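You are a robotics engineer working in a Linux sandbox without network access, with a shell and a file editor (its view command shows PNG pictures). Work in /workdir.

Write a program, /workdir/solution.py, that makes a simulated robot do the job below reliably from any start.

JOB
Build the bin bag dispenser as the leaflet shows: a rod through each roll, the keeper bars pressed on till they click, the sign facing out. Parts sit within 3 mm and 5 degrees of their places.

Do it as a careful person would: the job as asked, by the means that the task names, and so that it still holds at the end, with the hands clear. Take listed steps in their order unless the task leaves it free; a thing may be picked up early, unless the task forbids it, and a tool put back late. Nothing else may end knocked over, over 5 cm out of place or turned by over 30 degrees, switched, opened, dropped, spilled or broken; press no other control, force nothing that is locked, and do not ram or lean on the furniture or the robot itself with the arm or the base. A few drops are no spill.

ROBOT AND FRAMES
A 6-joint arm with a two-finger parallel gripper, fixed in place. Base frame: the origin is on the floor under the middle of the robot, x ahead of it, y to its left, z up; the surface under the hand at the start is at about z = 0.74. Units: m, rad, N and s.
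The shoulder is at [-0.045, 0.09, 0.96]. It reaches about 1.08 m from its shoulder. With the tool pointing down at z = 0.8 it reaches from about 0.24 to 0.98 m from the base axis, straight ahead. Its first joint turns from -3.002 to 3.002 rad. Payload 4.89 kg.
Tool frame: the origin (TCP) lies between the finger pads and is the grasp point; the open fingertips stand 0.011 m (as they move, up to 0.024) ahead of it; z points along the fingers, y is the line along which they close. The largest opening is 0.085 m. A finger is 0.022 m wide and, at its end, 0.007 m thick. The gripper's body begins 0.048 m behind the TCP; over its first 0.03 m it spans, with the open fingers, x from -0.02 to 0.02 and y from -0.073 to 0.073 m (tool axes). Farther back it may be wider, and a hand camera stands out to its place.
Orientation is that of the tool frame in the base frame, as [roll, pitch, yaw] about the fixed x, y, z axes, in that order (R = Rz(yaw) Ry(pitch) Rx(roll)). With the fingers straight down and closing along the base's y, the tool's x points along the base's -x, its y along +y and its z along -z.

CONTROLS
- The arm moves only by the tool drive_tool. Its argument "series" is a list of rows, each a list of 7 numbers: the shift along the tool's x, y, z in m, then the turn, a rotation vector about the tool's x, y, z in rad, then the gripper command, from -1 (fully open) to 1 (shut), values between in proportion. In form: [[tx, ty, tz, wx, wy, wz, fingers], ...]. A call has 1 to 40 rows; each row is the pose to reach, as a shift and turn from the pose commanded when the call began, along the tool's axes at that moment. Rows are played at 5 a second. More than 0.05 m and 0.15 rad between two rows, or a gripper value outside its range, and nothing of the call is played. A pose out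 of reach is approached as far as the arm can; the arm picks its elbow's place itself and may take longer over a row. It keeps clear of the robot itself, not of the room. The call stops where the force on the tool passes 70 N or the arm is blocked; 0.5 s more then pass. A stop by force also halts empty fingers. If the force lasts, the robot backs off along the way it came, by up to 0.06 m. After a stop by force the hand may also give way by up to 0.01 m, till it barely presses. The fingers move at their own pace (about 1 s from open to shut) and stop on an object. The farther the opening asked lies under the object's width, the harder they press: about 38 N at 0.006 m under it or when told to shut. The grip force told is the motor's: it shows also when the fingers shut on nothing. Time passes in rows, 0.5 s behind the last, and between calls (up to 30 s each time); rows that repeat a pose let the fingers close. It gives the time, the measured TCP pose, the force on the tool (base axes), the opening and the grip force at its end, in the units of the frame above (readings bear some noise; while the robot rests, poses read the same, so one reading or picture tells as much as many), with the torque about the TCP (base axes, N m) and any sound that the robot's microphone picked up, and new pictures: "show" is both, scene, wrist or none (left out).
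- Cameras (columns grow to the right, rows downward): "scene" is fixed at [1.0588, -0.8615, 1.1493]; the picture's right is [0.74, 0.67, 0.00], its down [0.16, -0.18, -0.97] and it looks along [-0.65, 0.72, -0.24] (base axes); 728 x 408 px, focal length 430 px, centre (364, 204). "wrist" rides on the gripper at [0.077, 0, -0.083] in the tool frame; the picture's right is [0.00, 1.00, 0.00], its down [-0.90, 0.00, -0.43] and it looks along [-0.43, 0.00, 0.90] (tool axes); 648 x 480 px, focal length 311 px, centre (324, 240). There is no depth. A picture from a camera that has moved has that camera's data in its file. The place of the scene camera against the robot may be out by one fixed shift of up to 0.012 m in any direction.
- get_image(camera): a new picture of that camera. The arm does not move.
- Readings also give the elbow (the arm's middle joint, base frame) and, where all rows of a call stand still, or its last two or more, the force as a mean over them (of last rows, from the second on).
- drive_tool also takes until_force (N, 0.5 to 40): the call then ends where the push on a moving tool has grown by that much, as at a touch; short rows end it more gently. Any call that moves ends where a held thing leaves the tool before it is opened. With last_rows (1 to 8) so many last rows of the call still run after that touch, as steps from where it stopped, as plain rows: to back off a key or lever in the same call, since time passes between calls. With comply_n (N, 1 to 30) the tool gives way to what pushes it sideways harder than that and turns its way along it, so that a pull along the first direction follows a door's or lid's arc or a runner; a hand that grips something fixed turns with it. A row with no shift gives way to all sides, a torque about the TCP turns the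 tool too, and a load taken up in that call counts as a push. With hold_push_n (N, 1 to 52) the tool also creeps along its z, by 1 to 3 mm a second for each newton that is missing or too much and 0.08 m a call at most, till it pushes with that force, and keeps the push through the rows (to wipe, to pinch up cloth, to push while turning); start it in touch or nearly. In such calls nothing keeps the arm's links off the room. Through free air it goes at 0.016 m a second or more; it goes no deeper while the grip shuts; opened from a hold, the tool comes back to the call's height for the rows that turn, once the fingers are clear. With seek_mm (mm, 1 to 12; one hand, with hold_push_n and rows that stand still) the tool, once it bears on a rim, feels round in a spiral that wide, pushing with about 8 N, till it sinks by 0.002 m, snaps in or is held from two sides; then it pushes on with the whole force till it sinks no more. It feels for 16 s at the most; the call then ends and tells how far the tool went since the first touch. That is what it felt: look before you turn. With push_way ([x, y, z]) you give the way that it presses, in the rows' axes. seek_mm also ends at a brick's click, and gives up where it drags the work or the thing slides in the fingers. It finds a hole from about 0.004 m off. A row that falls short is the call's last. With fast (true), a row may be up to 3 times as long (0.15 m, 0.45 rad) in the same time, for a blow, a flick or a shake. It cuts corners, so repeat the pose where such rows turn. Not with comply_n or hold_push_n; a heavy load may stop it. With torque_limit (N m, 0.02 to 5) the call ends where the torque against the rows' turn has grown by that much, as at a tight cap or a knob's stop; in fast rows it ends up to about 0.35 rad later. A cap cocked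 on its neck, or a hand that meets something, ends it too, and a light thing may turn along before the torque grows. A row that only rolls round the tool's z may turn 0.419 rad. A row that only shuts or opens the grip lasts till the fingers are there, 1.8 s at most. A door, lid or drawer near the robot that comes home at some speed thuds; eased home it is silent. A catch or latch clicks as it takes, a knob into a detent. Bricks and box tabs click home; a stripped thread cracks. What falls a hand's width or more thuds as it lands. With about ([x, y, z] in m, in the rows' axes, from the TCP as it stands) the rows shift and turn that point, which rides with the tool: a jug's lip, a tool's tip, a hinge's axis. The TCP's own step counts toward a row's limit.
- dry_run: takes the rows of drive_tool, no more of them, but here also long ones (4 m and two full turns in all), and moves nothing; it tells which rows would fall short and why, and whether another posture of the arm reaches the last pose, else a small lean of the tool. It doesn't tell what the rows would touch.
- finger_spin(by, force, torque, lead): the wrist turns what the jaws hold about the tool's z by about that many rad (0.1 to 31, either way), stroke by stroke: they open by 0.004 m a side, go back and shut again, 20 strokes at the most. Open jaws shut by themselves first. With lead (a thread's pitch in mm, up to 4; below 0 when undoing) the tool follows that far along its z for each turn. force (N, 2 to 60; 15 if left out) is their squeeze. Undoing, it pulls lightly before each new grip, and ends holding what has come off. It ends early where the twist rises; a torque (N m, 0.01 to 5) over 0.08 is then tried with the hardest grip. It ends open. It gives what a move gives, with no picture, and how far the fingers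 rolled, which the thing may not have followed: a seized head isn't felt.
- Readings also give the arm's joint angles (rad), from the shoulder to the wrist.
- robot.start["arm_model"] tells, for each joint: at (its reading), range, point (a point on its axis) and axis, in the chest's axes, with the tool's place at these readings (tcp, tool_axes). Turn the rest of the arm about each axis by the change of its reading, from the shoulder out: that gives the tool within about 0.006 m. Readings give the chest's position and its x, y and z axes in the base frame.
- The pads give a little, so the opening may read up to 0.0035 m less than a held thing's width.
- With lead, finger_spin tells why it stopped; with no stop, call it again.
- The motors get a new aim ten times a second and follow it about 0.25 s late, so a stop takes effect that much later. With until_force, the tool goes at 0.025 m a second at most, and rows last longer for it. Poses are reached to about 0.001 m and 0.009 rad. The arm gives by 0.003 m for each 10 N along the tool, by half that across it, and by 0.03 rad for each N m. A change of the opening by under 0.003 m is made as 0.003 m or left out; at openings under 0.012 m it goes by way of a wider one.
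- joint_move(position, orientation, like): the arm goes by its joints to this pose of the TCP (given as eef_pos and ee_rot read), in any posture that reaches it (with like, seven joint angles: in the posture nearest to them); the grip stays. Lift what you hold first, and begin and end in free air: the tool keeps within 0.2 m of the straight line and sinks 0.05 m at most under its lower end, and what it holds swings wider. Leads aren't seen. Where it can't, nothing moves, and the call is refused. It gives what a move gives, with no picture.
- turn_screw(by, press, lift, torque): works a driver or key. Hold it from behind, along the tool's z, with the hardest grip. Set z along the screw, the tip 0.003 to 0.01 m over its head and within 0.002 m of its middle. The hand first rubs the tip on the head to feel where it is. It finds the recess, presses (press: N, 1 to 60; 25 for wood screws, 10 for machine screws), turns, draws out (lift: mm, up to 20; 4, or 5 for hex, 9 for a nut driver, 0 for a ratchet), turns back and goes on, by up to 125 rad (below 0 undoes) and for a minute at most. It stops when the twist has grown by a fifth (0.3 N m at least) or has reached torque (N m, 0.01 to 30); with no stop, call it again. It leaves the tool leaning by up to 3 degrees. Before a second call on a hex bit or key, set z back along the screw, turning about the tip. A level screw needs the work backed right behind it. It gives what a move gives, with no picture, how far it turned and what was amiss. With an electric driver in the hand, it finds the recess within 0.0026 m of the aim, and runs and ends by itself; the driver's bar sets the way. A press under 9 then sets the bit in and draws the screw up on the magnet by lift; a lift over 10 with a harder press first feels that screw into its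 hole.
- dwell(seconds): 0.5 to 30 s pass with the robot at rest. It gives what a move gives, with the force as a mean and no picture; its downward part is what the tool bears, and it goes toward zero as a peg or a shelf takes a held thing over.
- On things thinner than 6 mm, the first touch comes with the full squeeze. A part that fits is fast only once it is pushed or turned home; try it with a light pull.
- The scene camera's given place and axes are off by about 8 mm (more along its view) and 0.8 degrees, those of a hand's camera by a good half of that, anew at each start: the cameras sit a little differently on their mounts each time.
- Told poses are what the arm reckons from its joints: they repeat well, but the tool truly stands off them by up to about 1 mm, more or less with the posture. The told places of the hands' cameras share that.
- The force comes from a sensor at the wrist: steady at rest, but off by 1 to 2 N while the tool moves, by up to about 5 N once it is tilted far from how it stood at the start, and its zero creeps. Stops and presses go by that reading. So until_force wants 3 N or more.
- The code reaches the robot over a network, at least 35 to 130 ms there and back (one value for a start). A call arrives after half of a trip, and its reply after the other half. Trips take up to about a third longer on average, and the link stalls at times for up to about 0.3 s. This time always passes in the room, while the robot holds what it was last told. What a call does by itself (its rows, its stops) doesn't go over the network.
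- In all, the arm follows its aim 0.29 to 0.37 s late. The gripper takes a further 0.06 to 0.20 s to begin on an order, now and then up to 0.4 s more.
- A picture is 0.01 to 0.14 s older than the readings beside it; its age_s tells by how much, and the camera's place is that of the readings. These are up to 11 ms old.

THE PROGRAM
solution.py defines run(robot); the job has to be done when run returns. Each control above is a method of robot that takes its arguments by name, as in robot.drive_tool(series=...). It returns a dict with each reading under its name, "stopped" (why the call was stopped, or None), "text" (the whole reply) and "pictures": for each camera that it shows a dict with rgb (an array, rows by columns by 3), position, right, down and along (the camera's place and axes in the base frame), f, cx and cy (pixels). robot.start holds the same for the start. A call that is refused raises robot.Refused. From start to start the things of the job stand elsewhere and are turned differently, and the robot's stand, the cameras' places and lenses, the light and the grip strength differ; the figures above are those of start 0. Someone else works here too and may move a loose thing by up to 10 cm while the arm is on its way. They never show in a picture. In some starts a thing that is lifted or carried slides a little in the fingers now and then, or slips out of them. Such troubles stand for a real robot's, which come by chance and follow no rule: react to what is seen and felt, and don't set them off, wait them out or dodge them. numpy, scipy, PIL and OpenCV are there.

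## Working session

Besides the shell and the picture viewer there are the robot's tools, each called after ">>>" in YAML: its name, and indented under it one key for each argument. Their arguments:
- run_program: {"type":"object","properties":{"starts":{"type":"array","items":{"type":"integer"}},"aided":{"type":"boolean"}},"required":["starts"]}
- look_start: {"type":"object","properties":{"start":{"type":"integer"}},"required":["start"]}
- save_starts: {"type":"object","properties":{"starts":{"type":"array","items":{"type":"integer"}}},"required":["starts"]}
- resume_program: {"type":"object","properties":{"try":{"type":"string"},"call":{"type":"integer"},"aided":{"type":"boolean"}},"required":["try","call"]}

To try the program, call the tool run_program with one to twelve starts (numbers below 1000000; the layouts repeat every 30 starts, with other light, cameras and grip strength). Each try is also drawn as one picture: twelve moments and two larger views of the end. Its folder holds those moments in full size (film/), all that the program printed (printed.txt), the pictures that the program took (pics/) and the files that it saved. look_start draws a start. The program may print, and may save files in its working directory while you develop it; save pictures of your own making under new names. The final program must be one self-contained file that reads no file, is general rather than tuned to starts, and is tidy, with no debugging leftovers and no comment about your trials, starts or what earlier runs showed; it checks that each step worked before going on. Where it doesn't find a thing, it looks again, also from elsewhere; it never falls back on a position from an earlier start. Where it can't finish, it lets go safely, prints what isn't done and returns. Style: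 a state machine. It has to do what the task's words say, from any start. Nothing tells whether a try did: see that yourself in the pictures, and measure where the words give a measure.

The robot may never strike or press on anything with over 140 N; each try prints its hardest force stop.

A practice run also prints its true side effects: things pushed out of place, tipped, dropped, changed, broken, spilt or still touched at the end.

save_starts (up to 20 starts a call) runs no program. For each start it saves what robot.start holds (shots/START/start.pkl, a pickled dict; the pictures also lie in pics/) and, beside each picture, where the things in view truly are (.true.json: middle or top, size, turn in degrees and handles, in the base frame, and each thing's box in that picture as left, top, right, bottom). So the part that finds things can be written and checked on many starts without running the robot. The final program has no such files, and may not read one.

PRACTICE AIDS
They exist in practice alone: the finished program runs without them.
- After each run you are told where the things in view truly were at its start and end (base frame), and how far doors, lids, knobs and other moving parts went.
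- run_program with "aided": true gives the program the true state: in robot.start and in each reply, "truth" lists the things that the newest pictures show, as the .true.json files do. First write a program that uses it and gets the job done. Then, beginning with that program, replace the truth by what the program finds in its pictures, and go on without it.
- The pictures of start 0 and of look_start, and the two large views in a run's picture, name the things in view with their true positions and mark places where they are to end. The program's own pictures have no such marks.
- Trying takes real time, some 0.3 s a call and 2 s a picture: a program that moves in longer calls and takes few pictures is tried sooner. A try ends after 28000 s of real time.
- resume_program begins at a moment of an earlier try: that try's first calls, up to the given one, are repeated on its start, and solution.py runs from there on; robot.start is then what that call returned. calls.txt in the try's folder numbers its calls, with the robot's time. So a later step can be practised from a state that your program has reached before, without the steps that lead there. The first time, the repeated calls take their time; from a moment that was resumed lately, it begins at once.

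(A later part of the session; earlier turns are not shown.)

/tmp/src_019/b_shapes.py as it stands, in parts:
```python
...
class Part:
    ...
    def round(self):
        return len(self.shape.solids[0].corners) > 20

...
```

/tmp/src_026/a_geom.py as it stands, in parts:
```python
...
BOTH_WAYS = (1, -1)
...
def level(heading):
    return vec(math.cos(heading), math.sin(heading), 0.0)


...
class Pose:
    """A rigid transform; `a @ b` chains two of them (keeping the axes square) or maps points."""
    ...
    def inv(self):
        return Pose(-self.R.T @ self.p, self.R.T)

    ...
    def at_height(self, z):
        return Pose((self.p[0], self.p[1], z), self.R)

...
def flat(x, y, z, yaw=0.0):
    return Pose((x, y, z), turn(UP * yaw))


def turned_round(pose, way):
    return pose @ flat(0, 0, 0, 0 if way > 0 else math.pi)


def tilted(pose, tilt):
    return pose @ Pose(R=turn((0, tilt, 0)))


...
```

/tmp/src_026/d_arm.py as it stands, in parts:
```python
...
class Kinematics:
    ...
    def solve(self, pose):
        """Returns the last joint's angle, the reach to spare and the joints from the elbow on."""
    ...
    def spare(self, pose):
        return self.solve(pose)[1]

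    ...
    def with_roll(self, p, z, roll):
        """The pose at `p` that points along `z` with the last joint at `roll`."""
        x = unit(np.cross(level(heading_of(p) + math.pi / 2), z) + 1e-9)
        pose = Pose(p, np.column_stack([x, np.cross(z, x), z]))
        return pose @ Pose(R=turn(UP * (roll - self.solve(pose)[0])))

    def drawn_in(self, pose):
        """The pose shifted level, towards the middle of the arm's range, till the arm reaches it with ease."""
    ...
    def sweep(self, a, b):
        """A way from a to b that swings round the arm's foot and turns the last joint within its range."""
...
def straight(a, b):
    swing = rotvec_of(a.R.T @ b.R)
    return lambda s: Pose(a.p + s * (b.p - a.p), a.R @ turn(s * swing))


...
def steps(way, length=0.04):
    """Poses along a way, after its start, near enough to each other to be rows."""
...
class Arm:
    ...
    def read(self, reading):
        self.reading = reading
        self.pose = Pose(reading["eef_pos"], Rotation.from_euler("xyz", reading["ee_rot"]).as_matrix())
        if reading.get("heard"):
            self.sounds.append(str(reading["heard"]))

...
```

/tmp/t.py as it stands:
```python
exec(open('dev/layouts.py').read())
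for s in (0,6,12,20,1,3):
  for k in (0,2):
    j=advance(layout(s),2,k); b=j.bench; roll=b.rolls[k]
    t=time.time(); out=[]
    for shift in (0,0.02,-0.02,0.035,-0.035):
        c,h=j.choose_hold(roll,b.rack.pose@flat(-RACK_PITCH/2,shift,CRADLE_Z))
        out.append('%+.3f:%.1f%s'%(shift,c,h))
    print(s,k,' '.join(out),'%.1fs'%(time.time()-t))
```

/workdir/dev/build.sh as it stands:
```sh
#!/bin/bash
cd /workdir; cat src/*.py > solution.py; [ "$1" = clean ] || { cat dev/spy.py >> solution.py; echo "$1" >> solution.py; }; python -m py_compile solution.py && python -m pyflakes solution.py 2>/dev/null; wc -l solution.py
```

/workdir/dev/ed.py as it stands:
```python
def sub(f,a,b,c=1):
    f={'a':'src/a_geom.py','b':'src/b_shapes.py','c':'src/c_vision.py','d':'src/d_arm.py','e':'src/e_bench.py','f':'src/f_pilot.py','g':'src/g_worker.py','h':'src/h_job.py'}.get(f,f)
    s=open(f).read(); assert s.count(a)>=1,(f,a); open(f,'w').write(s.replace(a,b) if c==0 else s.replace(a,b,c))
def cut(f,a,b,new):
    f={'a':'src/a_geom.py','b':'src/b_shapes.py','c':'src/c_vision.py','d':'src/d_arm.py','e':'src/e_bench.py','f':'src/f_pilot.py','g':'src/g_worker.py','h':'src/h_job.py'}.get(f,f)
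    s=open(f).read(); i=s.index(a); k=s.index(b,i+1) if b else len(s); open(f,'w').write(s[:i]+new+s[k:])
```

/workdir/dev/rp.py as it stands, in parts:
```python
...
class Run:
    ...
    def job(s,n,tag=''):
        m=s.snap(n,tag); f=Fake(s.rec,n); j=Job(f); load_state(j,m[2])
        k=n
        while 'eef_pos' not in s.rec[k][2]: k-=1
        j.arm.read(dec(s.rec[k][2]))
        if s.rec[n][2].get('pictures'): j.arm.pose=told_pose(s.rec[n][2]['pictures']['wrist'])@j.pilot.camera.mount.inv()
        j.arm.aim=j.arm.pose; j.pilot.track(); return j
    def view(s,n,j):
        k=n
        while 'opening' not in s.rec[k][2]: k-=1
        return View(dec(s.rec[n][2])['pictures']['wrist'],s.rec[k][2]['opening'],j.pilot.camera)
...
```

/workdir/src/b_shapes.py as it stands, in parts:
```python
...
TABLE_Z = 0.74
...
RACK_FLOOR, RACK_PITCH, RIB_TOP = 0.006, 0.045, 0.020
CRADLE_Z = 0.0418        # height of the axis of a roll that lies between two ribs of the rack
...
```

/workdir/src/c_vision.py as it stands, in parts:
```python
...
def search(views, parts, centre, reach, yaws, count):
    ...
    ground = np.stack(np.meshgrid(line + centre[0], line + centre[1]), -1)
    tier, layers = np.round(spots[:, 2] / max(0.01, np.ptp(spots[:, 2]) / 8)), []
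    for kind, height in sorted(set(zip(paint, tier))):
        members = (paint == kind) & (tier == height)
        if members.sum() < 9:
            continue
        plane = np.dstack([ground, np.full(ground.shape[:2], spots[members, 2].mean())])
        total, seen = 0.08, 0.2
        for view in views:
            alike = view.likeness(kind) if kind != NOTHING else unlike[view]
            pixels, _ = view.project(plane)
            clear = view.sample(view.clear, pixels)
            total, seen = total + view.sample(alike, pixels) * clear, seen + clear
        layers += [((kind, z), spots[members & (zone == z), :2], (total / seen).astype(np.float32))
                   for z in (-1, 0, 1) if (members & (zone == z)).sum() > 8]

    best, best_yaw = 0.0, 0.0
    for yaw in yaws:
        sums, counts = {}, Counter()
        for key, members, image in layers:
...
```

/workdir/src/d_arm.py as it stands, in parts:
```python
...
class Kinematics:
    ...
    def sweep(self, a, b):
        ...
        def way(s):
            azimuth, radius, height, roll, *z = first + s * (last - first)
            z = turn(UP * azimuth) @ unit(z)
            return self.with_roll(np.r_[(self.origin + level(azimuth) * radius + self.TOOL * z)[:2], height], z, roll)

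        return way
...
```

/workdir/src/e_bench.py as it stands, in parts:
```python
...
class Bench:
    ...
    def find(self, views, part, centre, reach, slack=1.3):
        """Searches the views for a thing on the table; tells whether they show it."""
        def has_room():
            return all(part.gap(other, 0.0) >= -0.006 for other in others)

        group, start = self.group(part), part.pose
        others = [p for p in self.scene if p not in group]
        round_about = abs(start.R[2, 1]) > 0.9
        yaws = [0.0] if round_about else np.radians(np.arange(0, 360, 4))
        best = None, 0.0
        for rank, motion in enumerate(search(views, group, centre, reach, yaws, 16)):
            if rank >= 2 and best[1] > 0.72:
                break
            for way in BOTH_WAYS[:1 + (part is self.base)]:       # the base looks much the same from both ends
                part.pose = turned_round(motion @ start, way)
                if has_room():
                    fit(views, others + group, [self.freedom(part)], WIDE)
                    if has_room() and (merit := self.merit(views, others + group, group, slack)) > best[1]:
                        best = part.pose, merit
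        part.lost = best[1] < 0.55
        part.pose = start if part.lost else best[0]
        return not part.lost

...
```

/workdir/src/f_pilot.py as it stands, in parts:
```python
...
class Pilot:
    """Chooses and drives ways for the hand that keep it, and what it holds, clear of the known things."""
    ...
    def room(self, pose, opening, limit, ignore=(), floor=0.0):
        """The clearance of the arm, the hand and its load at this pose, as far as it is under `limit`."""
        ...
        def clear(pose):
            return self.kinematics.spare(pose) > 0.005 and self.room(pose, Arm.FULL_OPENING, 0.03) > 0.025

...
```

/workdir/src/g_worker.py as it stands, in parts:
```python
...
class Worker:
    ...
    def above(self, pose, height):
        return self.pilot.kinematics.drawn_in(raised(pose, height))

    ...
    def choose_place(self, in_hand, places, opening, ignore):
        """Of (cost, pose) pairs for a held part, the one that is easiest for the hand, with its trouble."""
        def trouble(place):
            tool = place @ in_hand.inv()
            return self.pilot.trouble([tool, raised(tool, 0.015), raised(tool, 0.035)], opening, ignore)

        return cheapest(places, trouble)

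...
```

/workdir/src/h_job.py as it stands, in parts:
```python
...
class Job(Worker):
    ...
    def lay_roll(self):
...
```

```bash
cd /workdir; dev/lg 27_24 72 110; echo; dev/lg 27_27 | grep -n "==\|!!" | sed -n 18,26p
```

```text
    .74 t=164.2 8r 7 [0.4144, 0.762, 0.8768] F[-0.5, -0.5, -0.2] o=0.0699
  load#78 blue roll 75/81/82 [-37.9, 0.1, 38.3] pitch 39.5 slope -88.2 err [2.6, -1.6, -0.8] tilt 0
!! there is no clear way for the hand
== LAY 79 t 170.5 cpu 110
!! there is no clear way for the hand
    .81 t=190.6 14r 5 [0.4133, 0.7616, 0.8774] F[-0.9, -0.2, 0.3] o=0.0517 TOUCH 14
  find#92 blue roll True 81/91/72 [0.405 0.767 0.823]
  fallen#92 blue roll True table [0.405 0.767 0.823] [ 0. -1.  0.] err [0.6, -0.7, 0.1] tilt 0
== LAY 92 t 217.5 cpu 118
  seen#94 blue roll True 74/84/65 err [0.3, -0.7, -0.4] tilt 0
  grip blue roll [ 0.005 -0.055 -0.002] [-0.65  0.38 -0.66] cpu 119
  one#96 blue roll True [0.76, 0.8, 0.87] err [0.9, -0.7, 0.4] tilt 0
    .98 t=244.5 8r 7 [0.4101, 0.7648, 0.8775] F[-0.8, 0.1, 0.0] o=0.0705
  load#102 blue roll 73/84/82 [-38.3, 0.2, 38.8] pitch 39.6 slope -88.4 err [2.5, -1.3, -0.2] tilt 0
!! there is no clear way for the hand
== LAY 103 t 250.6 cpu 126
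!! there is no clear way for the hand
    .105 t=266.5 14r 5 [0.4101, 0.7648, 0.8775] F[-0.8, 0.2, 0.6] o=0.0511 TOUCH 14

200:== KEEPER 305 t 840.3 cpu 244
207:!! the side plate is not where it was
209:== KEEPER 317 t 888.7 cpu 260
224:!! the side plate cannot be made out under the keeper bar
225:== KEEPER 343 t 975.1 cpu 266
235:!! the side plate cannot be made out under the keeper bar
239:== KEEPER 368 t 1037.1 cpu 278
260:!! the side plate cannot be made out under the keeper bar
261:== KEEPER 399 t 1106.6 cpu 285
```

```bash
cd /workdir; cat src/c_vision.py | sed -n 1,330p
```

```text
# ---------------------------------------------------------------- seeing

def between(value, lo, hi, soft):
    return np.clip((value - lo) / soft + 0.5, 0, 1) * np.clip((hi - value) / soft + 0.5, 0, 1)


def told_pose(picture):
    axes = np.column_stack([picture[k] for k in ("right", "down", "along")])
    return Pose(picture["position"], Rotation.from_matrix(axes).as_matrix())


class Camera:
    """The hand camera: its lens, how it really sits against its told place, and the table's grey in it."""

    def __init__(self, picture, tool):
        self.mount, self.error = tool.inv() @ told_pose(picture), Pose()
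        self.f, self.centre = picture["f"], vec(picture["cx"], picture["cy"]) - 0.5
        self.size = np.shape(picture["rgb"])[:2]
        self.grey = None
        self.mask_margin = 20

    def project(self, local):
        depth = np.maximum(local[..., 2], 1e-3)
        return local[..., :2] / depth[..., None] * self.f + self.centre, depth

    def beside_hand(self, opening):
        """The pixels that the hand leaves free."""
        hand = np.zeros(self.size, np.uint8)
        for solid in hand_shape(round(opening * 1000)).solids[:5]:
            pixels, _ = self.project((self.mount @ self.error).inv() @ solid.corners)
            cv2.fillConvexPoly(hand, cv2.convexHull(np.clip(pixels, -4000, 4000).round().astype(np.int32)), 1)
        clear = 1 - cv2.dilate(hand, np.ones((2 * self.mask_margin + 1,) * 2, np.uint8))
        clear[:4] = clear[-4:] = clear[:, :4] = clear[:, -4:] = 0
        return clear

    def learn_grey(self, pictures):
        """Takes the commonest tint among the lighter pixels for that of the table."""
        pixels = np.vstack([cv2.blur(np.asarray(p["rgb"], np.float32), (3, 3))[:self.size[0] // 2:4, ::4].reshape(-1, 3)
                            for p in pictures]) + 1
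        light = pixels.mean(1)
        pixels = pixels[light > 0.6 * np.percentile(light, 85)]
        tint = np.log(pixels[:, [0, 2]] / pixels[:, 1:2])
        counts, a, b = np.histogram2d(*tint.T, bins=60, range=[(-0.3, 0.3), (-0.4, 0.2)])
        i, j = np.unravel_index(cv2.GaussianBlur(counts, (0, 0), 1.5).argmax(), counts.shape)
        off = np.linalg.norm(tint - (a[i] + 0.005, b[j] + 0.005), axis=1)
        self.grey = np.median(pixels[off < 0.04], axis=0).astype(np.float32)


class Edges:
    """Outline points of a part, and for each the edges that the picture shows along its outward normal."""

    def __init__(self, view, part, scene, reach):
        self.view, self.reach = view, reach
        self.points, self.pixels, along, self.across, change, either, self.crease = view.outline(part, scene)
        way = view.project(self.points + 1e-3 * part.pose.R[:, 1])[0] - self.pixels
        self.endwise = np.abs((way * self.across).sum(1)) > 0.6 * np.linalg.norm(way, axis=1)
        self.weight = np.where(either & ~self.crease, 0.5, 1)
        steps = np.arange(-reach - 1.0, reach + 1.01, 0.5)
        line = self.pixels[:, None] + steps[None, :, None] * self.across[:, None]
        profile = sum(view.sample(view.rgb, line + s * along[:, None]) for s in (-1, 0, 1)) / 3
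        slope = ((profile[:, 2:] - profile[:, :-2]) * change[:, None]).sum(2)
        slope[either] = np.abs(slope[either])
        a, b, c = slope[:, :-2], slope[:, 1:-1], slope[:, 2:]
        self.strength = np.where((b >= a) & (b > c), b, 0)
        self.shifts = steps[2:-2] + 0.25 * ((a - c) / np.minimum(a - 2 * b + c, -1e-6)).clip(-1, 1)

    @staticmethod
    def sureness(strength):
        return np.clip((strength - 0.02) / 0.04, 0, 1)

    def strongest(self):
        """How far out each point's strongest edge is, and how surely it is seen."""
        merit = self.strength * (1 - 0.5 * (self.shifts / self.reach) ** 2)
        pick = np.arange(len(merit)), merit.argmax(1)
        return self.shifts[pick], self.sureness(merit[pick]) * self.weight

    def merits(self):
        """How much each edge counts; a point's weaker edges count for a little less than its strongest."""
        relative = self.strength / (self.strength.max(1, keepdims=True) + 1e-9)
        return self.sureness(self.strength) * (0.4 + 0.6 * relative) * self.weight[:, None]

    def support(self, points):
        """For each set of moved outline points, the share of side points plus that of end points that lie on edges."""
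        bump = np.exp(-0.5 * (np.arange(-5, 6) / 2.0) ** 2)
        hits = np.zeros((len(self.points), self.strength.shape[1] + 12))
        for k, height in enumerate(bump):
            band = hits[:, 1 + k:1 + k + self.strength.shape[1]]
            np.maximum(band, height * self.sureness(self.strength), out=band)
        hits -= cv2.blur(hits, (25, 1))
        shift = ((self.view.project(points)[0] - self.pixels) * self.across).sum(-1)
        column = np.clip(np.round(2 * (shift + self.reach)).astype(int) + 6, 0, hits.shape[1] - 1)
        share = np.where(self.endwise, 1 / max(self.endwise.sum(), 3), 1 / max((~self.endwise).sum(), 8))
        return hits[np.arange(len(self.points)), column] @ share


class View:
    """One picture of the hand camera."""

    def __init__(self, picture, opening, camera):
        self.told, self.camera, self.opening = told_pose(picture), camera, opening
        self.rgb = cv2.GaussianBlur(np.asarray(picture["rgb"], np.float32), (0, 0), 0.7) / camera.grey
        self.clear = camera.beside_hand(opening)
        self.maps = {}

    @property
    def pose(self):
        return self.told @ self.camera.error

    @classmethod
    def of_fingers(cls, shots, camera):
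        """What stays the same in pictures taken at one opening, as a view in the tool frame."""
        picture, opening = shots[0]
        view = cls({**picture, "rgb": np.median([p["rgb"] for p, _ in shots], axis=0)}, opening, camera)
        view.told, view.clear = camera.mount, np.ones_like(view.clear)
        return view

    def project(self, points):
        return self.camera.project(self.pose.inv() @ points)

    def rays(self, pixels):
        local = np.column_stack([(pixels - self.camera.centre) / self.camera.f, np.ones(len(pixels))])
        return (local / np.linalg.norm(local, axis=1, keepdims=True)) @ self.pose.R.T

    @cached_property
    def shades(self):
        """Each pixel's lightness, and how much redder and bluer than green it is."""
        r, g, b = (cv2.GaussianBlur(self.rgb, (0, 0), 0.7) + 0.03).transpose(2, 0, 1)
        return (r + g + b) / 3, np.log(r / g), np.log(b / g)

    def within(self, *bands):
        return math.prod(between(shade, *band) for shade, band in zip(self.shades, bands))

    def likeness(self, paint):
        """How much each pixel looks like this paint, from 0 to 1."""
        if paint not in self.maps:
            self.maps[paint] = self.within(*BANDS[paint])
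            if paint == SLATE:
                self.maps[paint] = np.maximum(self.maps[paint], self.within(*PLAIN_SLATE))
        return self.maps[paint]

    def standing_out(self, paint):
        """How much each pixel looks like a part of this paint and unlike the table or a shadow."""
        light = self.shades[0]

        def lighter(size):
            return light / (cv2.morphologyEx(light, cv2.MORPH_OPEN, np.ones((size, size), np.uint8)) + 0.02)

        if paint == STEEL:
            glint = between(lighter(9), 1.2, 99, 0.2) * between(light, 1.3, 99, 0.3)
            return cv2.dilate(glint * self.likeness(STEEL), np.ones((2, 2), np.uint8))
        if paint == WHITE:
            white = self.likeness(WHITE) * between(lighter(55), 1.08, 99, 0.1) * between(light, 1.15, 99, 0.15)
            return np.max([white] + [self.likeness(k) for k in (BLUE, GREEN, BLACK)], axis=0)
        return self.within(*PLAIN_SLATE) if paint == SLATE else self.likeness(paint)

    @staticmethod
    def sample(image, pixels):
        """Values of an image at pixels given as rows of points."""
        if not pixels.size:
            return np.zeros(pixels.shape[:2] + image.shape[2:])
        pixels = pixels.astype(np.float32)
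        return cv2.remap(image, pixels[..., 0], pixels[..., 1], cv2.INTER_LINEAR)

    def shows(self, pixels):
        return self.sample(self.clear, pixels[None])[0] > 0

    def outline(self, part, scene):
        """Edge points of a part at which this view should show a change of paint or, from close by, of shade.

        Creases and bare steel may be lighter on either side, so their edges count either way.
        """
        shape, pose, eye = part.shape, part.pose, self.pose.p
        sight = pose.inv() @ eye - shape.points
        front1, front2 = (shape.face1 * sight).sum(1) > 0, (shape.face2 * sight).sum(1) > 0
        close = (np.linalg.norm(sight, axis=1) < 0.2) & (part.width > 0)
        index = np.flatnonzero(np.where(close | (shape.paints != shape.paints[0]), front1 | front2, front1 != front2))
        points = pose @ shape.points[index]
        pixels, depth = self.project(points)
        along = self.project(points + 1e-3 * shape.tangents[index] @ pose.R.T)[0] - pixels
        stretch = np.linalg.norm(along, axis=1) + 1e-9
        along /= stretch[:, None]
        keep = (depth > 0.03) & (stretch > 0.1e-3 * self.camera.f / depth) & self.shows(pixels)
        index, points, pixels, along = (a[keep] for a in (index, points, pixels, along))
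        across = along[:, ::-1] * (1, -1)
        distance = np.linalg.norm(points - eye, axis=1)
        (d1, p1, n1), (d2, p2, n2) = (cast(scene, eye, self.rays(pixels + s * across)) for s in (-0.8, 0.8))
        own = shape.paints[index]
        crease = close[index] & (p1 == p2) & ((n1 * n2).sum(1) < 0.85) & (np.abs(along[:, 0]) > 0.9)
        first = np.where(crease, np.abs(d1 - distance) < np.abs(d2 - distance), p1 == own)
        keep = ((p1 != p2) | crease) & (p1 != PRINT) & (p2 != PRINT) & (np.where(first, p1, p2) == own)
        keep &= np.abs(np.where(first, d1, d2) - distance) < 0.03
        keep &= np.where(first, d2, d1) > distance - 0.003
        change = COLOURS[p2] - COLOURS[p1]
        either = crease | (np.minimum(p1, p2) <= PALE) & (np.maximum(p1, p2) == STEEL)
        change -= change.mean(1, keepdims=True) * np.maximum(BY_TINT[p1], BY_TINT[p2])[:, None]
        change[either] = 1.0
        size = np.linalg.norm(change, axis=1)
        keep &= size > 0.1
        outward = np.where(first, 1.0, -1.0)[:, None]
        return (points[keep], pixels[keep], along[keep], (across * outward)[keep],
                (change * outward)[keep] / size[keep, None], either[keep], crease[keep])

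    def surface(self, part, scene):
        """A grid of the pixels in which the part should show, with its paint there."""
        corners, _ = self.project(part.pose @ part.shape.corners)
        lo, hi = np.clip([corners.min(0), corners.max(0)], 0, self.camera.size[::-1])
        pixels = np.mgrid[lo[0]:hi[0]:3.0, lo[1]:hi[1]:3.0].reshape(2, -1).T
        pixels = pixels[self.shows(pixels)]
        depth, paint, normal = cast([part], self.pose.p, self.rays(pixels))
        paint[(paint == WHITE) & (normal[:, 2] < 0.5)] = STEEL       # in the shade it may be any grey
        pixels, depth, paint = (a[paint != NOTHING] for a in (pixels, depth, paint))
        keep = cast([p for p in scene if p is not part], self.pose.p, self.rays(pixels))[0] > depth
        return pixels[keep], paint[keep]

    def colours(self, part, scene):
        """For pixels in which the part should show a telling paint, how much they look like it."""
        return [self.likeness(k)[int(v), int(u)] for (u, v), k in zip(*self.surface(part, scene))
                if k not in (PALE, PRINT)]

    def favour(self, part, scene, rival):
        """Of the pixels that tell the part's pose from a rival one, the share that speaks for the rival."""
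        twin, paint = Part(part.name, part.shape, local=rival), part.shape.paints[0]
        others = [p for p in scene if p is not part]
        pixels = np.vstack([self.surface(p, others)[0] for p in (part, twin)])
        first, second = (cast(others + [p], self.pose.p, self.rays(pixels))[1] == paint for p in (part, twin))
        alike = self.sample(self.likeness(paint), pixels[None])[0]
        return np.where(second, alike, 1 - alike)[first != second].sum() / max((first != second).sum(), 10)

    def hidden(self, points, scene):
        """Which of the points are out of the picture or behind something."""
        sight = points - self.pose.p
        lengths = np.linalg.norm(sight, axis=1)
        return ~self.shows(self.project(points)[0]) | (cast(scene, self.pose.p, sight / lengths[:, None])[0] < lengths - 0.004)

    def face_colours(self, part, scene, x, y, z):
        """The colours at those points of a grid in the part's frame that this view shows."""
        points = part.pose @ np.stack(np.meshgrid(x, y, z), -1).reshape(-1, 3)
        return self.sample(self.rgb, self.project(points[~self.hidden(points, scene)])[0][None])[0] + 0.03

    def blue_field(self, sign, scene):
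        """How blue the picture is where the blue field of the sign's print should be."""
        r, _, b = self.face_colours(sign, scene, -0.002, np.linspace(-0.068, -0.032, 12), np.linspace(0.006, 0.03, 9)).T
        return np.log(b / r).sum() / max(len(r), 20)

    def groove(self, keeper, scene):
        """How much darker the picture is along the middle of the keeper bar's underside than along its rims."""
        left, middle, right = (self.face_colours(keeper, scene, x, np.linspace(-0.09, 0.09, 40), 0)[:, 0]
                               for x in (-0.0058, 0, 0.0058))
        facing = unit(keeper.centre - self.pose.p) @ keeper.pose.R[:, 2]
        if facing < 0.3 or min(map(len, (left, middle, right))) < 8:
            return 0.0
        return 1 - np.median(middle) / min(np.median(left), np.median(right))


class Freedom:
    """The motions open to a part, and how far each is expected to go.

    `spread` has six entries: shifts along, then turns about, the axes of `frame`.
    """

    def __init__(self, part, spread, frame=None):
        self.part, self.spread = part, np.array(spread, float)
        self.offset = part.pose.inv() @ (frame or part.pose)
        self.free = np.flatnonzero(self.spread)
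        self.moved = np.zeros(6)

    def rates(self, points, pull):
        frame = self.part.pose @ self.offset
        return np.hstack([pull @ frame.R, np.cross(points - frame.p, pull) @ frame.R])[:, self.free]

    def step(self, values):
        change = np.zeros(6)
        change[self.free] = values
        self.moved += change
        self.part.local = self.part.local @ self.offset @ Pose(change[:3], turn(change[3:])) @ self.offset.inv()


WIDE, NARROW, FINE = (9, 7, 5, 4, 3, 2.5), (5, 4, 3, 2.5), (2, 2)


def settle(rates, shifts, merits, spread, gone, change, scales):
    """Robust least squares in which each point follows the one of its edges that suits it best.

    Returns how well the points then lie on edges, and the change of the unknowns.
    """
    rows = np.arange(len(rates))
    for scale in scales:
        weights = merits / (1 + ((shifts - (rates @ change)[:, None]) / scale) ** 2)
        pick = rows, weights.argmax(1)
        normal = (rates.T * weights[pick]) @ rates + np.diag(spread ** -2)
        change = np.linalg.solve(normal, rates.T @ (weights[pick] * shifts[pick]) - gone / spread ** 2)
    return weights[pick].sum() - 0.5 * (((gone + change) / spread) ** 2).sum(), change


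def fit(views, scene, freedoms, reaches=NARROW, calibrate=False, fingers=None):
    """Moves parts (and, to calibrate, the camera on its mount) till their outlines lie on seen edges.

    `fingers` is a view in the tool frame whose finger pads then tie the camera to the hand.
    """
    camera = views[0].camera
    ends = np.cumsum([0] + [len(f.free) for f in freedoms])
    swell, mount = [0.3], [0.005, 0.005, 0.008, 0.008, 0.008, 0.008]
    spread = np.concatenate([f.spread[f.free] for f in freedoms] + [swell] + [mount] * calibrate)
    sights = [(view, part, scene, 1) for view, part in product(views, scene)
              if not part.threaded and any(part.goes_with(freedom.part) for freedom in freedoms)]
    if fingers:
        pads = Part("pads", pads_shape(fingers.opening))
        sights.append((fingers, pads, [pads], 20))
    for reach in reaches:
        blocks = []
        for view, part, around, weight in sights:
            edges = Edges(view, part, around, reach)
            local = view.pose.inv() @ edges.points
            slant = -(edges.across * local[:, :2]).sum(1) / local[:, 2]
            pull = np.column_stack([edges.across, slant]) * camera.f / local[:, 2:]
            rates = np.zeros((len(local), len(spread)))
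            for k, freedom in enumerate(freedoms):
                if part.goes_with(freedom.part):
                    rates[:, ends[k]:ends[k + 1]] = freedom.rates(edges.points, pull @ view.pose.R.T)
                    rates[:, ends[-1]] = ~edges.crease
            if calibrate:
                rates[:, -6:] = np.column_stack([-pull, -np.cross(local, pull)])
            shift, trust = edges.strongest()
            blocks.append((rates, shift[:, None], weight * trust[:, None], edges.shifts, weight * edges.merits()))
        rates, strongest, trust, shifts, merits = (np.concatenate(b) for b in zip(*blocks))
        spread[ends[-1]] = min(0.3, (0.5 * trust.sum() + 1e-9) ** -0.5)
        gone, still = np.zeros(len(spread)), np.zeros(len(spread))
        gone[:ends[-1]] = np.concatenate([f.moved[f.free] for f in freedoms])
```

```bash
cd /workdir; sed -i 's/^pr=cProfile.Profile(); pr.enable(); g\[.run.\](Fake(rec)); pr.disable(); print(rss())/pr=cProfile.Profile(); pr.enable()\ntry: g["_run"](Fake(rec))\nexcept End: pass\npr.disable(); print(rss())/' /tmp/t.py; python /tmp/t.py 2>&1 | cut -c1-130 | grep -v "^$" | head -30; env | grep -i thread; python -c "import cv2;print(cv2.getNumThreads())"
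```

```text
['105268', '96160']
['430356', '360104']
         14092857 function calls (13930848 primitive calls) in 60.082 seconds
   Ordered by: cumulative time
   List reduced from 481 to 22 due to restriction <22>
   ncalls  tottime  percall  cumtime  percall filename:lineno(function)
        1    0.000    0.000   60.073   60.073 solution:2365(run)
        1    0.005    0.005   59.450   59.450 solution:1758(run)
        1    0.006    0.006   58.783   58.783 solution:1802(survey)
       10    0.014    0.001   47.350    4.735 solution:1259(find)
       10    2.888    0.289   28.086    2.809 solution:775(search)
       25    0.268    0.011   22.969    0.919 solution:701(fit)
     3854    0.719    0.000   22.718    0.006 solution:458(__init__)
     3854    1.275    0.000   20.573    0.005 solution:573(outline)
     8585    2.889    0.000   18.908    0.002 solution:391(cast)
    11562    0.067    0.000   17.661    0.002 solution:592(<genexpr>)
     6519   14.864    0.002   14.864    0.002 {matchTemplate}
        2    0.001    0.001    8.215    4.107 solution:1252(calibrate)
    72965    3.742    0.000    6.654    0.000 solution:176(entry)
    14106    0.063    0.000    5.514    0.000 solution:523(project)
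   279581    4.748    0.000    5.272    0.000 solution:53(__matmul__)
       39    0.016    0.000    4.600    0.118 solution:760(evidence)
       23    0.003    0.000    4.452    0.194 solution:1256(merit)
   294777    3.747    0.000    3.747    0.000 {method 'reduce' of 'numpy.ufunc' objects}
    20147    0.088    0.000    3.272    0.000 solution:562(sample)
    14372    3.023    0.000    3.023    0.000 solution:428(project)
2
```

```bash
cd /workdir; cat > /tmp/e1.py <<'EOF'
exec(open('dev/ed.py').read())
sub('e','''        part.lost = best[1] < 0.55
''','''        for view in views:
            view.maps.clear()
        part.lost = best[1] < 0.55
''')
EOF
python /tmp/e1.py; dev/build.sh; python /tmp/t.py 2>&1 | cut -c1-130 | grep -v "^$" | head -3; cat dev/rp.py; cat > /tmp/t2.py <<'EOF'
exec(open('dev/rp.py').read())
R=Run('27_24'); j=R.job(78,'setback'); b=j.bench; p=j.pilot; roll=b.rolls[0]
print('aim',j.arm.aim.p,j.arm.aim.R[:,2],'front',b.front.p)
def cradled(shift): return b.rack.pose @ flat(-RACK_PITCH / 2, shift, CRADLE_Z)
places=[(2 * abs(tilt) + 30*abs(shift), turned_round(tilted(cradled(shift), tilt), way)) for way, tilt, shift in product(BOTH_WAYS, (0, 0.25, -0.25, 0.5, -0.5), (0,0.02,-0.02))]
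c,place=j.choose_place(roll.local,places,0.062,[roll]); goal=j.above(place@roll.local.inv(),0.14); print(c,goal.p,goal.R[:,2])
kin=p.kinematics; here=j.arm.aim
for rise in (0.2,0.24,0.29,0.35,0.42):
    tops = [max(q.p[2], TABLE_Z + rise) for q in (here, goal)]
    up, down = ([kin.drawn_in(q.at_height(z)) for z in (min(q.p[2] + 0.05, top), top)] for q, top in zip((here, goal), tops))
    print(rise)
    for nm,way,fl in (('up0',straight(here,up[0]),0),('up1',straight(*up),0),('sw',kin.sweep(up[1],down[1]),.173),('d',straight(down[1],down[0]),0),('d0',straight(down[0],goal),0)):
        ps=steps(way,0.02); print('  ',nm,'spare %.3f room %.3f'%(min(kin.spare(q) for q in ps),min(p.room(q,0.05,0.03,floor=fl) for q in ps)),end='')
    print()
EOF
python /tmp/t2.py
```

```text
2477 solution.py
['105236', '96076']
['302192', '293128']
         14097767 function calls (13935758 primitive calls) in 55.832 seconds
"""offline: restore a Job at a snapshot of a run"""
import glob
exec(open('dev/lib.py').read())
_s=open('dev/spy.py').read(); exec(_s[:_s.index('RESUME=None')])
def rundir(r):
    a=str(r).split('_'); return glob.glob(f'runs/{int(a[0]):03d}_start'+(a[1] if len(a)>1 else '*'))[0]
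def dec(l):
    l=dict(l)
    if l.get('pictures'): l['pictures']={c:dict(p,rgb=cv2.imdecode(p['rgb'],1)) if np.ndim(p['rgb'])<3 else p for c,p in l['pictures'].items()}
    return l
class Stop(Exception): pass
class Fake:
    class Refused(Exception): pass
    def __init__(s,rec,n=0): s.rec=rec; s.start=dec(rec[0][2]); s.n=n; s.live=False
    def __getattr__(s,name):
        def call(**kw):
            if not s.live or s.n+1>=len(s.rec) or s.rec[s.n+1][0]!=name: raise Stop((s.n,name))
            s.n+=1; return dec(s.rec[s.n][2])
        return call
class Run:
    def __init__(s,r): s.dir=rundir(r); s.rec,s.models=pickle.load(open(s.dir+'/rec.pkl','rb'))
    def snap(s,n,tag=''):
        c=[m for m in s.models if m[0]<=n and tag in m[1]]
        return c[-1]
    def job(s,n,tag=''):
        m=s.snap(n,tag); f=Fake(s.rec,n); j=Job(f); load_state(j,m[2])
        k=n
        while 'eef_pos' not in s.rec[k][2]: k-=1
        j.arm.read(dec(s.rec[k][2]))
        if s.rec[n][2].get('pictures'): j.arm.pose=told_pose(s.rec[n][2]['pictures']['wrist'])@j.pilot.camera.mount.inv()
        j.arm.aim=j.arm.pose; j.pilot.track(); return j
    def view(s,n,j):
        k=n
        while 'opening' not in s.rec[k][2]: k-=1
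        return View(dec(s.rec[n][2])['pictures']['wrist'],s.rec[k][2]['opening'],j.pilot.camera)
    def show(s,ns,scale=1,tag='',crop=None):
        ims=[]
        for n in ns:
            j=s.job(n,tag); im=draw(s.view(n,j),j.bench.scene,scale=scale)
            if crop: im=im[crop[1]*scale:crop[3]*scale,crop[0]*scale:crop[2]*scale].copy()
            cv2.putText(im,str(n),(5,18),0,0.6,(0,255,255),2); ims.append(im)
        return ims
def save(ims,cols=2,path='v/a.png'):
    while len(ims)%cols and len(ims)>cols: ims=ims+[ims[0]*0]
    cv2.imwrite(path,np.vstack([np.hstack(ims[i:i+cols]) for i in range(0,len(ims),cols)]))
if __name__=='__main__' and len(sys.argv)>2 and sys.argv[0].endswith('rp.py'):
    save(Run(sys.argv[1]).show([int(a) for a in sys.argv[2:]],scale=2 if len(sys.argv)==3 else 1))
aim [0.41385033 0.76220051 0.93740139] [-0.65107852  0.37590599 -0.65938718] front [0.31540917 0.3209627  0.74      ]
0.6 [0.58400904 0.18741648 0.92796266] [ 0.43012875  0.46776706 -0.77212903]
0.2
   up0 spare 0.054 room 0.030   up1 spare 0.054 room 0.030   sw spare 0.067 room -0.112   d spare 0.143 room 0.030   d0 spare 0.152 room 0.030
0.24
   up0 spare 0.044 room 0.030   up1 spare 0.044 room 0.030   sw spare 0.057 room -0.072   d spare 0.118 room 0.030   d0 spare 0.128 room 0.030
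0.29
   up0 spare 0.042 room 0.030   up1 spare 0.029 room 0.030   sw spare 0.041 room -0.022   d spare 0.100 room 0.030   d0 spare 0.128 room 0.030
0.35
   up0 spare 0.042 room 0.030   up1 spare 0.007 room 0.030   sw spare 0.019 room 0.030   d spare 0.081 room 0.030   d0 spare 0.128 room 0.030
0.42
   up0 spare 0.042 room 0.030   up1 spare 0.011 room 0.030   sw spare 0.023 room 0.030   d spare 0.069 room 0.030   d0 spare 0.128 room 0.030
```

```bash
cd /workdir; cat > /tmp/t2.py <<'EOF'
exec(open('dev/rp.py').read())
R=Run('27_24'); j=R.job(78,'setback'); b=j.bench; p=j.pilot; roll=b.rolls[0]
def explain(p,goal,opening):
  kin=p.kinematics; here=p.arm.aim
  print('goal',goal.p.round(3),goal.R[:,2].round(2),'roll %.2f -> %.2f'%(kin.solve(here)[0],kin.solve(goal)[0]))
  for rise in (0.2,0.24,0.29,0.35,0.42):
    tops = [max(q.p[2], TABLE_Z + rise) for q in (here, goal)]
    up, down = ([kin.drawn_in(q.at_height(z)) for z in (min(q.p[2] + 0.05, top), top)] for q, top in zip((here, goal), tops))
    print(rise,end='')
    for nm,way,fl in (('up0',straight(here,up[0]),0),('up1',straight(*up),0),('sw',kin.sweep(up[1],down[1]),.173),('d',straight(down[1],down[0]),0),('d0',straight(down[0],goal),0)):
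        ps=steps(way,0.02); print('  ',nm,'sp %.3f rm %.3f'%(min(kin.spare(q) for q in ps),min(p.room(q,opening,0.03,floor=fl) for q in ps)),end='')
    print()
r0=Pilot.route
def route(p,goal,opening):
    r=r0(p,goal,opening)
    if r is None: explain(p,goal,opening)
    return r
Pilot.route=route
try: j.lay_roll()
except (Setback,Stop) as e: print(repr(e))
EOF
python /tmp/t2.py
```

```text
goal [0.683 0.296 0.928] [-0.43 -0.47 -0.77] roll 1.15 -> 2.76
0.2   up0 sp 0.054 rm 0.030   up1 sp 0.054 rm 0.030   sw sp 0.028 rm -0.112   d sp 0.028 rm 0.030   d0 sp 0.028 rm 0.030
0.24   up0 sp 0.044 rm 0.030   up1 sp 0.044 rm 0.030   sw sp 0.019 rm -0.072   d sp 0.022 rm 0.030   d0 sp 0.028 rm 0.030
0.29   up0 sp 0.042 rm 0.030   up1 sp 0.029 rm 0.030   sw sp 0.006 rm -0.022   d sp 0.016 rm 0.030   d0 sp 0.028 rm 0.030
0.35   up0 sp 0.042 rm 0.030   up1 sp 0.007 rm 0.030   sw sp -0.005 rm 0.030   d sp 0.017 rm 0.030   d0 sp 0.028 rm 0.030
0.42   up0 sp 0.042 rm 0.030   up1 sp 0.011 rm 0.030   sw sp -0.006 rm 0.030   d sp 0.016 rm 0.030   d0 sp 0.028 rm 0.030
Setback('there is no clear way for the hand')
```

```bash
cd /workdir; cat > /tmp/e1.py <<'EOF'
exec(open('dev/ed.py').read())
sub('d','''            return self.with_roll(np.r_[(self.origin + level(azimuth) * radius + self.TOOL * z)[:2], height], z, roll)
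''','''            pose = self.with_roll(np.r_[(self.origin + level(azimuth) * radius + self.TOOL * z)[:2], height], z, roll)
            return self.drawn_in(pose) if 0 < s < 1 and self.spare(pose) < 0 else pose
''')
EOF
python /tmp/e1.py; dev/build.sh; python /tmp/t2.py; dev/lg 27_27 0 152 | cut -c1-130 | grep -v "^    \." | sed -n '1,20p;56,110p'
```

```text
2478 solution.py
Stop((78, 'drive_tool'))
== SURVEY 0 t 0 cpu 1
  find#16 base True 62/63/95 [0.452 0.382 0.752]
  cal [2.1 6.  0. ] [-1.8  1.8 -1.3] 0.7411
  seen#24 base True 59/83/93 err [0.0, -0.3, 1.1] tilt 0
  seen#24 base True 80/95/97 err [0.0, -0.3, 1.1] tilt 0
  seen#24 base True 72/89/93 err [0.0, -0.3, 1.1] tilt 0
  seen#24 base True 75/86/96 err [0.0, -0.3, 1.1] tilt 0
  find#24 base True 71/82/95 [0.452 0.39  0.753]
  find#24 plate rack True 100/88/80 [0.592 0.219 0.751]
  find#24 rod rest True 61/49/46 [0.285 0.54  0.752]
  find#24 leaflet True 71/84/60 [0.612 0.557 0.874]
  find#24 blue roll True 77/79/79 [0.249 0.309 0.823]
  find#24 green roll True 90/94/85 [0.127 0.604 0.823]
  find#24 black roll True 89/94/81 [0.254 0.695 0.823]
  find#24 keeper bar True 100/98/84 [0.738 0.139 0.749]
  find#24 keeper bar True 100/100/83 [0.605 0.062 0.749]
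  cal [2.1 5.9 0.7] [-1.2  1.9 -1.7] 0.7407
== PLATE 24 t 41.1 cpu 97
  seen#26 plate rack True 85/86/86 err [-0.6, 0.5, 0.7] tilt 0
  seen#26 side plate True 72/100/92 err [-0.4, 0.0, 0.7] tilt 0
  load#86 blue roll 85/81/91 [-37.0, -0.1, 39.7] pitch 40.9 slope -0.4 err [-0.3, -0.8, 1.1] tilt 89
  one#86 plate rack True [0.94, 1.0, 0.97] err [-0.8, -0.2, 0.7] tilt 0
  seen#93 plate rack True 85/96/83 err [0.0, -0.0, 0.7] tilt 0
  seen#93 blue roll True 100/100/95 err [-0.1, -0.3, 0.5] tilt 90
== THREAD 93 t 196.8 cpu 116
  seen#95 rod rest True 75/52/74 err [-0.8, 0.1, 0.7] tilt 0
  one#97 rod rest True [0.8, 0.59, 0.94] err [-0.8, -0.3, 0.7] tilt 0
  load#103 rod 81/33/98 [-19.2, -0.0, 24.9] pitch 24.9 slope 0.1 err [0.5, 1.7, 0.2] tilt 90
  seen#105 plate rack True 100/100/82 err [0.0, -0.4, 0.7] tilt 0
  seen#105 blue roll True 100/100/95 err [-0.1, -0.6, 0.5] tilt 90
  load#108 rod 98/100/99 [-18.6, -0.0, 24.7] pitch 24.9 slope -0.4 err [0.6, 0.7, 0.5] tilt 91
  load#110 rod 98/100/99 [-17.8, -0.0, 24.3] pitch 24.9 slope 0.2 err [0.7, -1.0, 0.8] tilt 90
  pushed False
  pushed False
== CENTRE 119 t 252.5 cpu 123
  seen#121 plate rack True 85/100/82 err [0.1, -0.2, 0.7] tilt 0
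  seen#121 blue roll True 100/99/93 err [-0.1, -0.5, 0.5] tilt 90
  seen#129 plate rack True 87/100/83 err [-0.1, 0.0, 0.7] tilt 0
  seen#129 blue roll True 100/100/95 err [0.3, 0.5, 0.5] tilt 90
  pushrod#129 at -0.0 side 1.0 err [-1.1, 0.1, -0.0] tilt 90 err [0.3, 0.5, 0.5] tilt 90
== HANG 129 t 279.8 cpu 125
  seen#131 plate rack True 89/96/83 err [-0.0, 0.1, 0.7] tilt 0
  seen#131 blue roll True 100/100/95 err [0.3, 0.5, 0.5] tilt 90
  grip blue roll [0.    0.    0.012] [ 0.  0. -1.] cpu 125
  one#133 plate rack True [0.78, 0.71, 0.93] err [0.4, -0.4, 0.7] tilt 0
  load#139 blue roll 86/56/89 [0.7, -0.1, 10.3] pitch -0.4 slope 0.4 err [-0.4, -0.8, 2.1] tilt 90
  load#141 blue roll 83/58/90 [0.6, -0.0, 9.8] pitch -0.6 slope -0.1 err [-0.1, -0.9, 2.4] tilt 89
  one#141 base True [0.79, 0.99, 0.97] err [0.5, -0.4, 0.7] tilt 0
  load#143 blue roll 89/54/90 [0.6, 0.0, 10.0] pitch -0.5 slope -0.2 err [-0.0, -1.0, 1.6] tilt 89
  one#143 base True [0.78, 1.0, 0.94] err [0.6, -0.4, 0.7] tilt 0
  seen#151 base True 88/98/95 err [0.1, -0.6, 0.7] tilt 0
  seen#151 blue roll True 94/87/95 err [0.1, -0.4, 0.2] tilt 90
== LAY 151 t 342.7 cpu 138
  seen#153 green roll True 90/90/86 err [0.3, -0.7, -0.5] tilt 0
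  grip green roll [ 0.006 -0.054  0.001] [-0.81 -0.14 -0.56] cpu 145
```

```bash
cd /workdir; cat > /tmp/t3.py <<'EOF'
exec(open('dev/rp.py').read())
def track(r):
    R=Run(r); last=None
    for n,(name,kw,l) in enumerate(R.rec):
        ts=l.get('truth')
        if not ts: continue
        b=[t for t in ts if t['name']=='dispenser base']
        if b: F=flat(*b[0]['centre'][:2],0,math.radians(b[0]['yaw']))@Pose((0,0.01,0))
        o=[]
        for t in ts:
            q=F.inv()@np.array(t['centre'])
            if ('rod'==t['name'] or 'roll' in t['name'] or 'side plate'==t['name']) and abs(q[0])<0.1 and abs(q[1])<0.1 and q[2]<0.8: o.append('%s(%.0f,%.0f,%.0f)'%(t['name'][:4],*(q*1000)))
        s=' '.join(sorted(o))
        if o and n>120 and s!=last: print(n,s,b[0]['centre'][:2] if b else '',b[0]['yaw'] if b else '')
        last=s
track(sys.argv[1])
EOF
python /tmp/t3.py 27_27 | head -24; dev/lg 27_27 305 345 | cut -c1-150
```

```text
145 blue(1,71,796) rod(-1,71,796) side(-95,-1,781) side(94,-1,781) [0.452, 0.39] 133.0
146 blue(0,71,792) rod(-1,71,796) side(-95,-1,781) side(94,-1,781) [0.452, 0.39] 133.0
147 blue(-0,72,792) rod(-1,71,796) side(-95,-1,781) side(94,-1,781) [0.452, 0.39] 133.0
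222 blue(-0,72,792) gree(-0,-2,797) rod(-0,-0,796) rod(-1,71,796) side(-95,-1,781) side(94,-1,781) [0.452, 0.39] 133.0
223 blue(-0,72,792) gree(-0,-2,792) rod(-0,-0,796) rod(-1,71,796) side(-95,-1,781) side(94,-1,781) [0.452, 0.39] 133.0
224 blue(-0,72,792) gree(0,-1,792) rod(-0,-0,796) rod(-1,71,796) side(-95,-1,781) side(94,-1,781) [0.452, 0.39] 133.0
299 blac(-3,-73,796) blue(-0,72,792) gree(0,-1,792) rod(-0,-0,796) rod(-1,71,796) rod(-3,-72,796) side(-95,-1,781) side(94,-1,781) [0.452, 0.39] 133.0
300 blac(-1,-73,792) blue(-0,72,792) gree(0,-1,792) rod(-0,-0,796) rod(-1,71,796) rod(-3,-72,796) side(-95,-1,781) side(94,-1,781) [0.452, 0.39] 133.0
385 blac(-1,-73,792) blue(-0,72,792) gree(0,-1,792) rod(-0,-0,796) rod(-1,71,796) rod(-3,-73,796) side(-95,-1,781) side(94,-1,781) [0.452, 0.39] 133.0
391 blac(-1,-73,792) blue(-0,72,792) gree(0,-1,792) rod(-1,71,796) rod(-2,-0,796) rod(-3,-72,796) side(-95,-1,781) side(95,-2,781) [0.452, 0.39] 133.0
397 blac(-1,-73,792) blue(-0,72,792) gree(-1,-1,792) rod(-1,71,796) rod(-2,-0,796) rod(-3,-72,796) side(-95,-1,781) side(95,-2,781) [0.452, 0.39] 133.0
404 blac(-3,-73,792) blue(-1,72,792) gree(-1,-1,792) rod(-1,71,796) rod(-2,-0,796) rod(-4,-73,796) side(-95,-1,781) side(95,-2,781) [0.452, 0.39] 133.0
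410 blac(-3,-73,792) blue(-1,72,792) gree(-1,-1,792) rod(-2,-0,796) rod(-2,71,796) rod(-4,-73,796) side(-95,-1,781) side(95,-2,781) [0.452, 0.39] 133.0
414 blac(-3,-73,792) blue(-1,72,792) gree(-2,-0,792) rod(-2,71,796) rod(-3,-0,796) rod(-5,-72,796) side(-95,-1,781) side(94,-1,781) [0.452, 0.39] 133.0
416 blac(-3,-73,792) blue(-1,72,792) gree(-1,-1,792) rod(-2,-1,796) rod(-2,71,796) rod(-5,-72,796) side(-95,-1,781) side(95,-2,781) [0.452, 0.39] 133.0
  seen#307 base True 100/90/94 err [0.3, -0.8, 0.7] tilt 0
  seen#307 side plate False 41/58/78 err [1.5, -1.8, 0.7] tilt 0
  seen#307 side plate False 39/58/80 err [1.6, 0.8, 0.7] tilt 0
  seen#309 base True 100/84/92 err [0.3, -0.6, 0.7] tilt 0
  seen#309 side plate False 41/66/73 err [1.8, -1.8, 0.7] tilt 0
  seen#309 side plate False 43/66/73 err [1.8, -1.8, 0.7] tilt 0
!! the side plate is not where it was
  fallen#317 side plate True heap [0.384 0.45  0.782] [-0.18  0.    0.98] err [-4.5, 0.1, 0.3] tilt 0
== KEEPER 317 t 888.7 cpu 260
  seen#320 side plate True 65/81/74 err [-3.4, -2.3, -5.5] tilt 0
  seen#322 keeper bar True 100/100/88 err [-0.0, -0.3, 0.9] tilt 0
  one#324 keeper bar True [1.0, 1.0, 0.91] err [0.2, -0.7, 0.9] tilt 0
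    .326 t=943.8 8r 7 [0.7655, 0.1644, 0.7702] F[-0.2, -0.2, -0.7] o=0.0317
  load#330 keeper bar 100/100/85 [-37.3, -0.0, 22.6] pitch -0.3 slope 0.5 err [0.0, -0.6, -1.1] tilt 1
  load#332 keeper bar 100/100/88 [-37.2, 0.0, 23.5] pitch 0.3 slope -1.8 err [-0.0, -0.5, -2.2] tilt 1
  one#332 side plate False [0.0, 0.0, 0.0] err [-3.4, -2.3, -5.5] tilt 0
  seen#334 side plate True 78/44/78 err [-1.6, -3.3, -9.5] tilt 0
  load#336 keeper bar 100/100/88 [-37.2, 0.0, 23.6] pitch 0.2 slope -1.2 err [-0.0, -0.5, -1.9] tilt 1
  one#336 side plate False [0.0, 0.0, 0.0] err [-1.6, -3.3, -9.5] tilt 0
  seen#338 side plate True 90/50/80 err [-1.4, -3.8, -11.3] tilt 0
  load#340 keeper bar 100/100/89 [-37.2, 0.0, 23.7] pitch 0.2 slope -1.3 err [0.1, -0.3, -1.9] tilt 1
  one#340 side plate False [0.0, 0.0, 0.0] err [-1.4, -3.8, -11.3] tilt 0
  seen#342 side plate True 92/50/81 err [-1.4, -4.6, -12.3] tilt 0
!! the side plate cannot be made out under the keeper bar
== KEEPER 343 t 975.1 cpu 266
  load#345 keeper bar 100/100/87 [-37.3, -0.0, 23.9] pitch 0.4 slope -1.5 err [-0.2, -0.5, -2.1] tilt 1
  one#345 side plate False [0.0, 0.0, 0.0] err [-1.4, -4.6, -12.3] tilt 0
```

```bash
cd /workdir; python /tmp/t3.py 26_2 | cut -c1-150 | head -20; python dev/rp.py 27_27 307 309
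```

```text
145 blue(-2,73,797) rod(-2,73,796) side(-96,-1,781) side(95,1,781) [0.45, 0.497] -36.0
146 blue(-2,73,792) rod(-2,73,796) side(-96,-1,781) side(95,1,781) [0.45, 0.497] -36.0
147 blue(-1,73,792) rod(-2,73,796) side(-96,-1,781) side(95,1,781) [0.45, 0.497] -36.0
222 blue(-1,73,792) gree(-1,0,797) rod(-1,0,796) rod(-2,73,796) side(-96,-1,781) side(95,1,781) [0.45, 0.497] -36.0
223 blue(-1,73,792) gree(-1,0,792) rod(-1,0,796) rod(-2,73,796) side(-96,-1,781) side(95,1,781) [0.45, 0.497] -36.0
299 blac(-0,-71,797) blue(-1,73,792) gree(-1,0,792) rod(-1,0,796) rod(-2,73,796) rod(0,-72,796) side(-96,-1,781) side(95,1,781) [0.45, 0.497] -36.0
300 blac(-0,-71,792) blue(-1,73,792) gree(-1,0,792) rod(-1,0,796) rod(-2,73,796) rod(0,-72,796) side(-96,-1,781) side(95,1,781) [0.45, 0.497] -36.0
323 blac(-0,-71,792) blue(-2,74,792) gree(-1,0,792) rod(-0,-71,796) rod(-1,0,796) rod(-2,73,796) side(-96,-1,781) side(94,2,781) [0.45, 0.497] -36.0
324 blac(-1,-70,792) blue(-2,74,792) gree(-1,0,792) rod(-0,-71,796) rod(-1,0,796) rod(-2,73,796) side(-96,-1,781) side(94,2,781) [0.45, 0.497] -36.0
344 blac(-0,-71,792) blue(-3,73,792) gree(-1,0,792) rod(-1,-71,796) rod(-1,0,796) rod(-2,73,796) side(-96,-1,781) side(94,2,781) [0.45, 0.497] -36.0
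```

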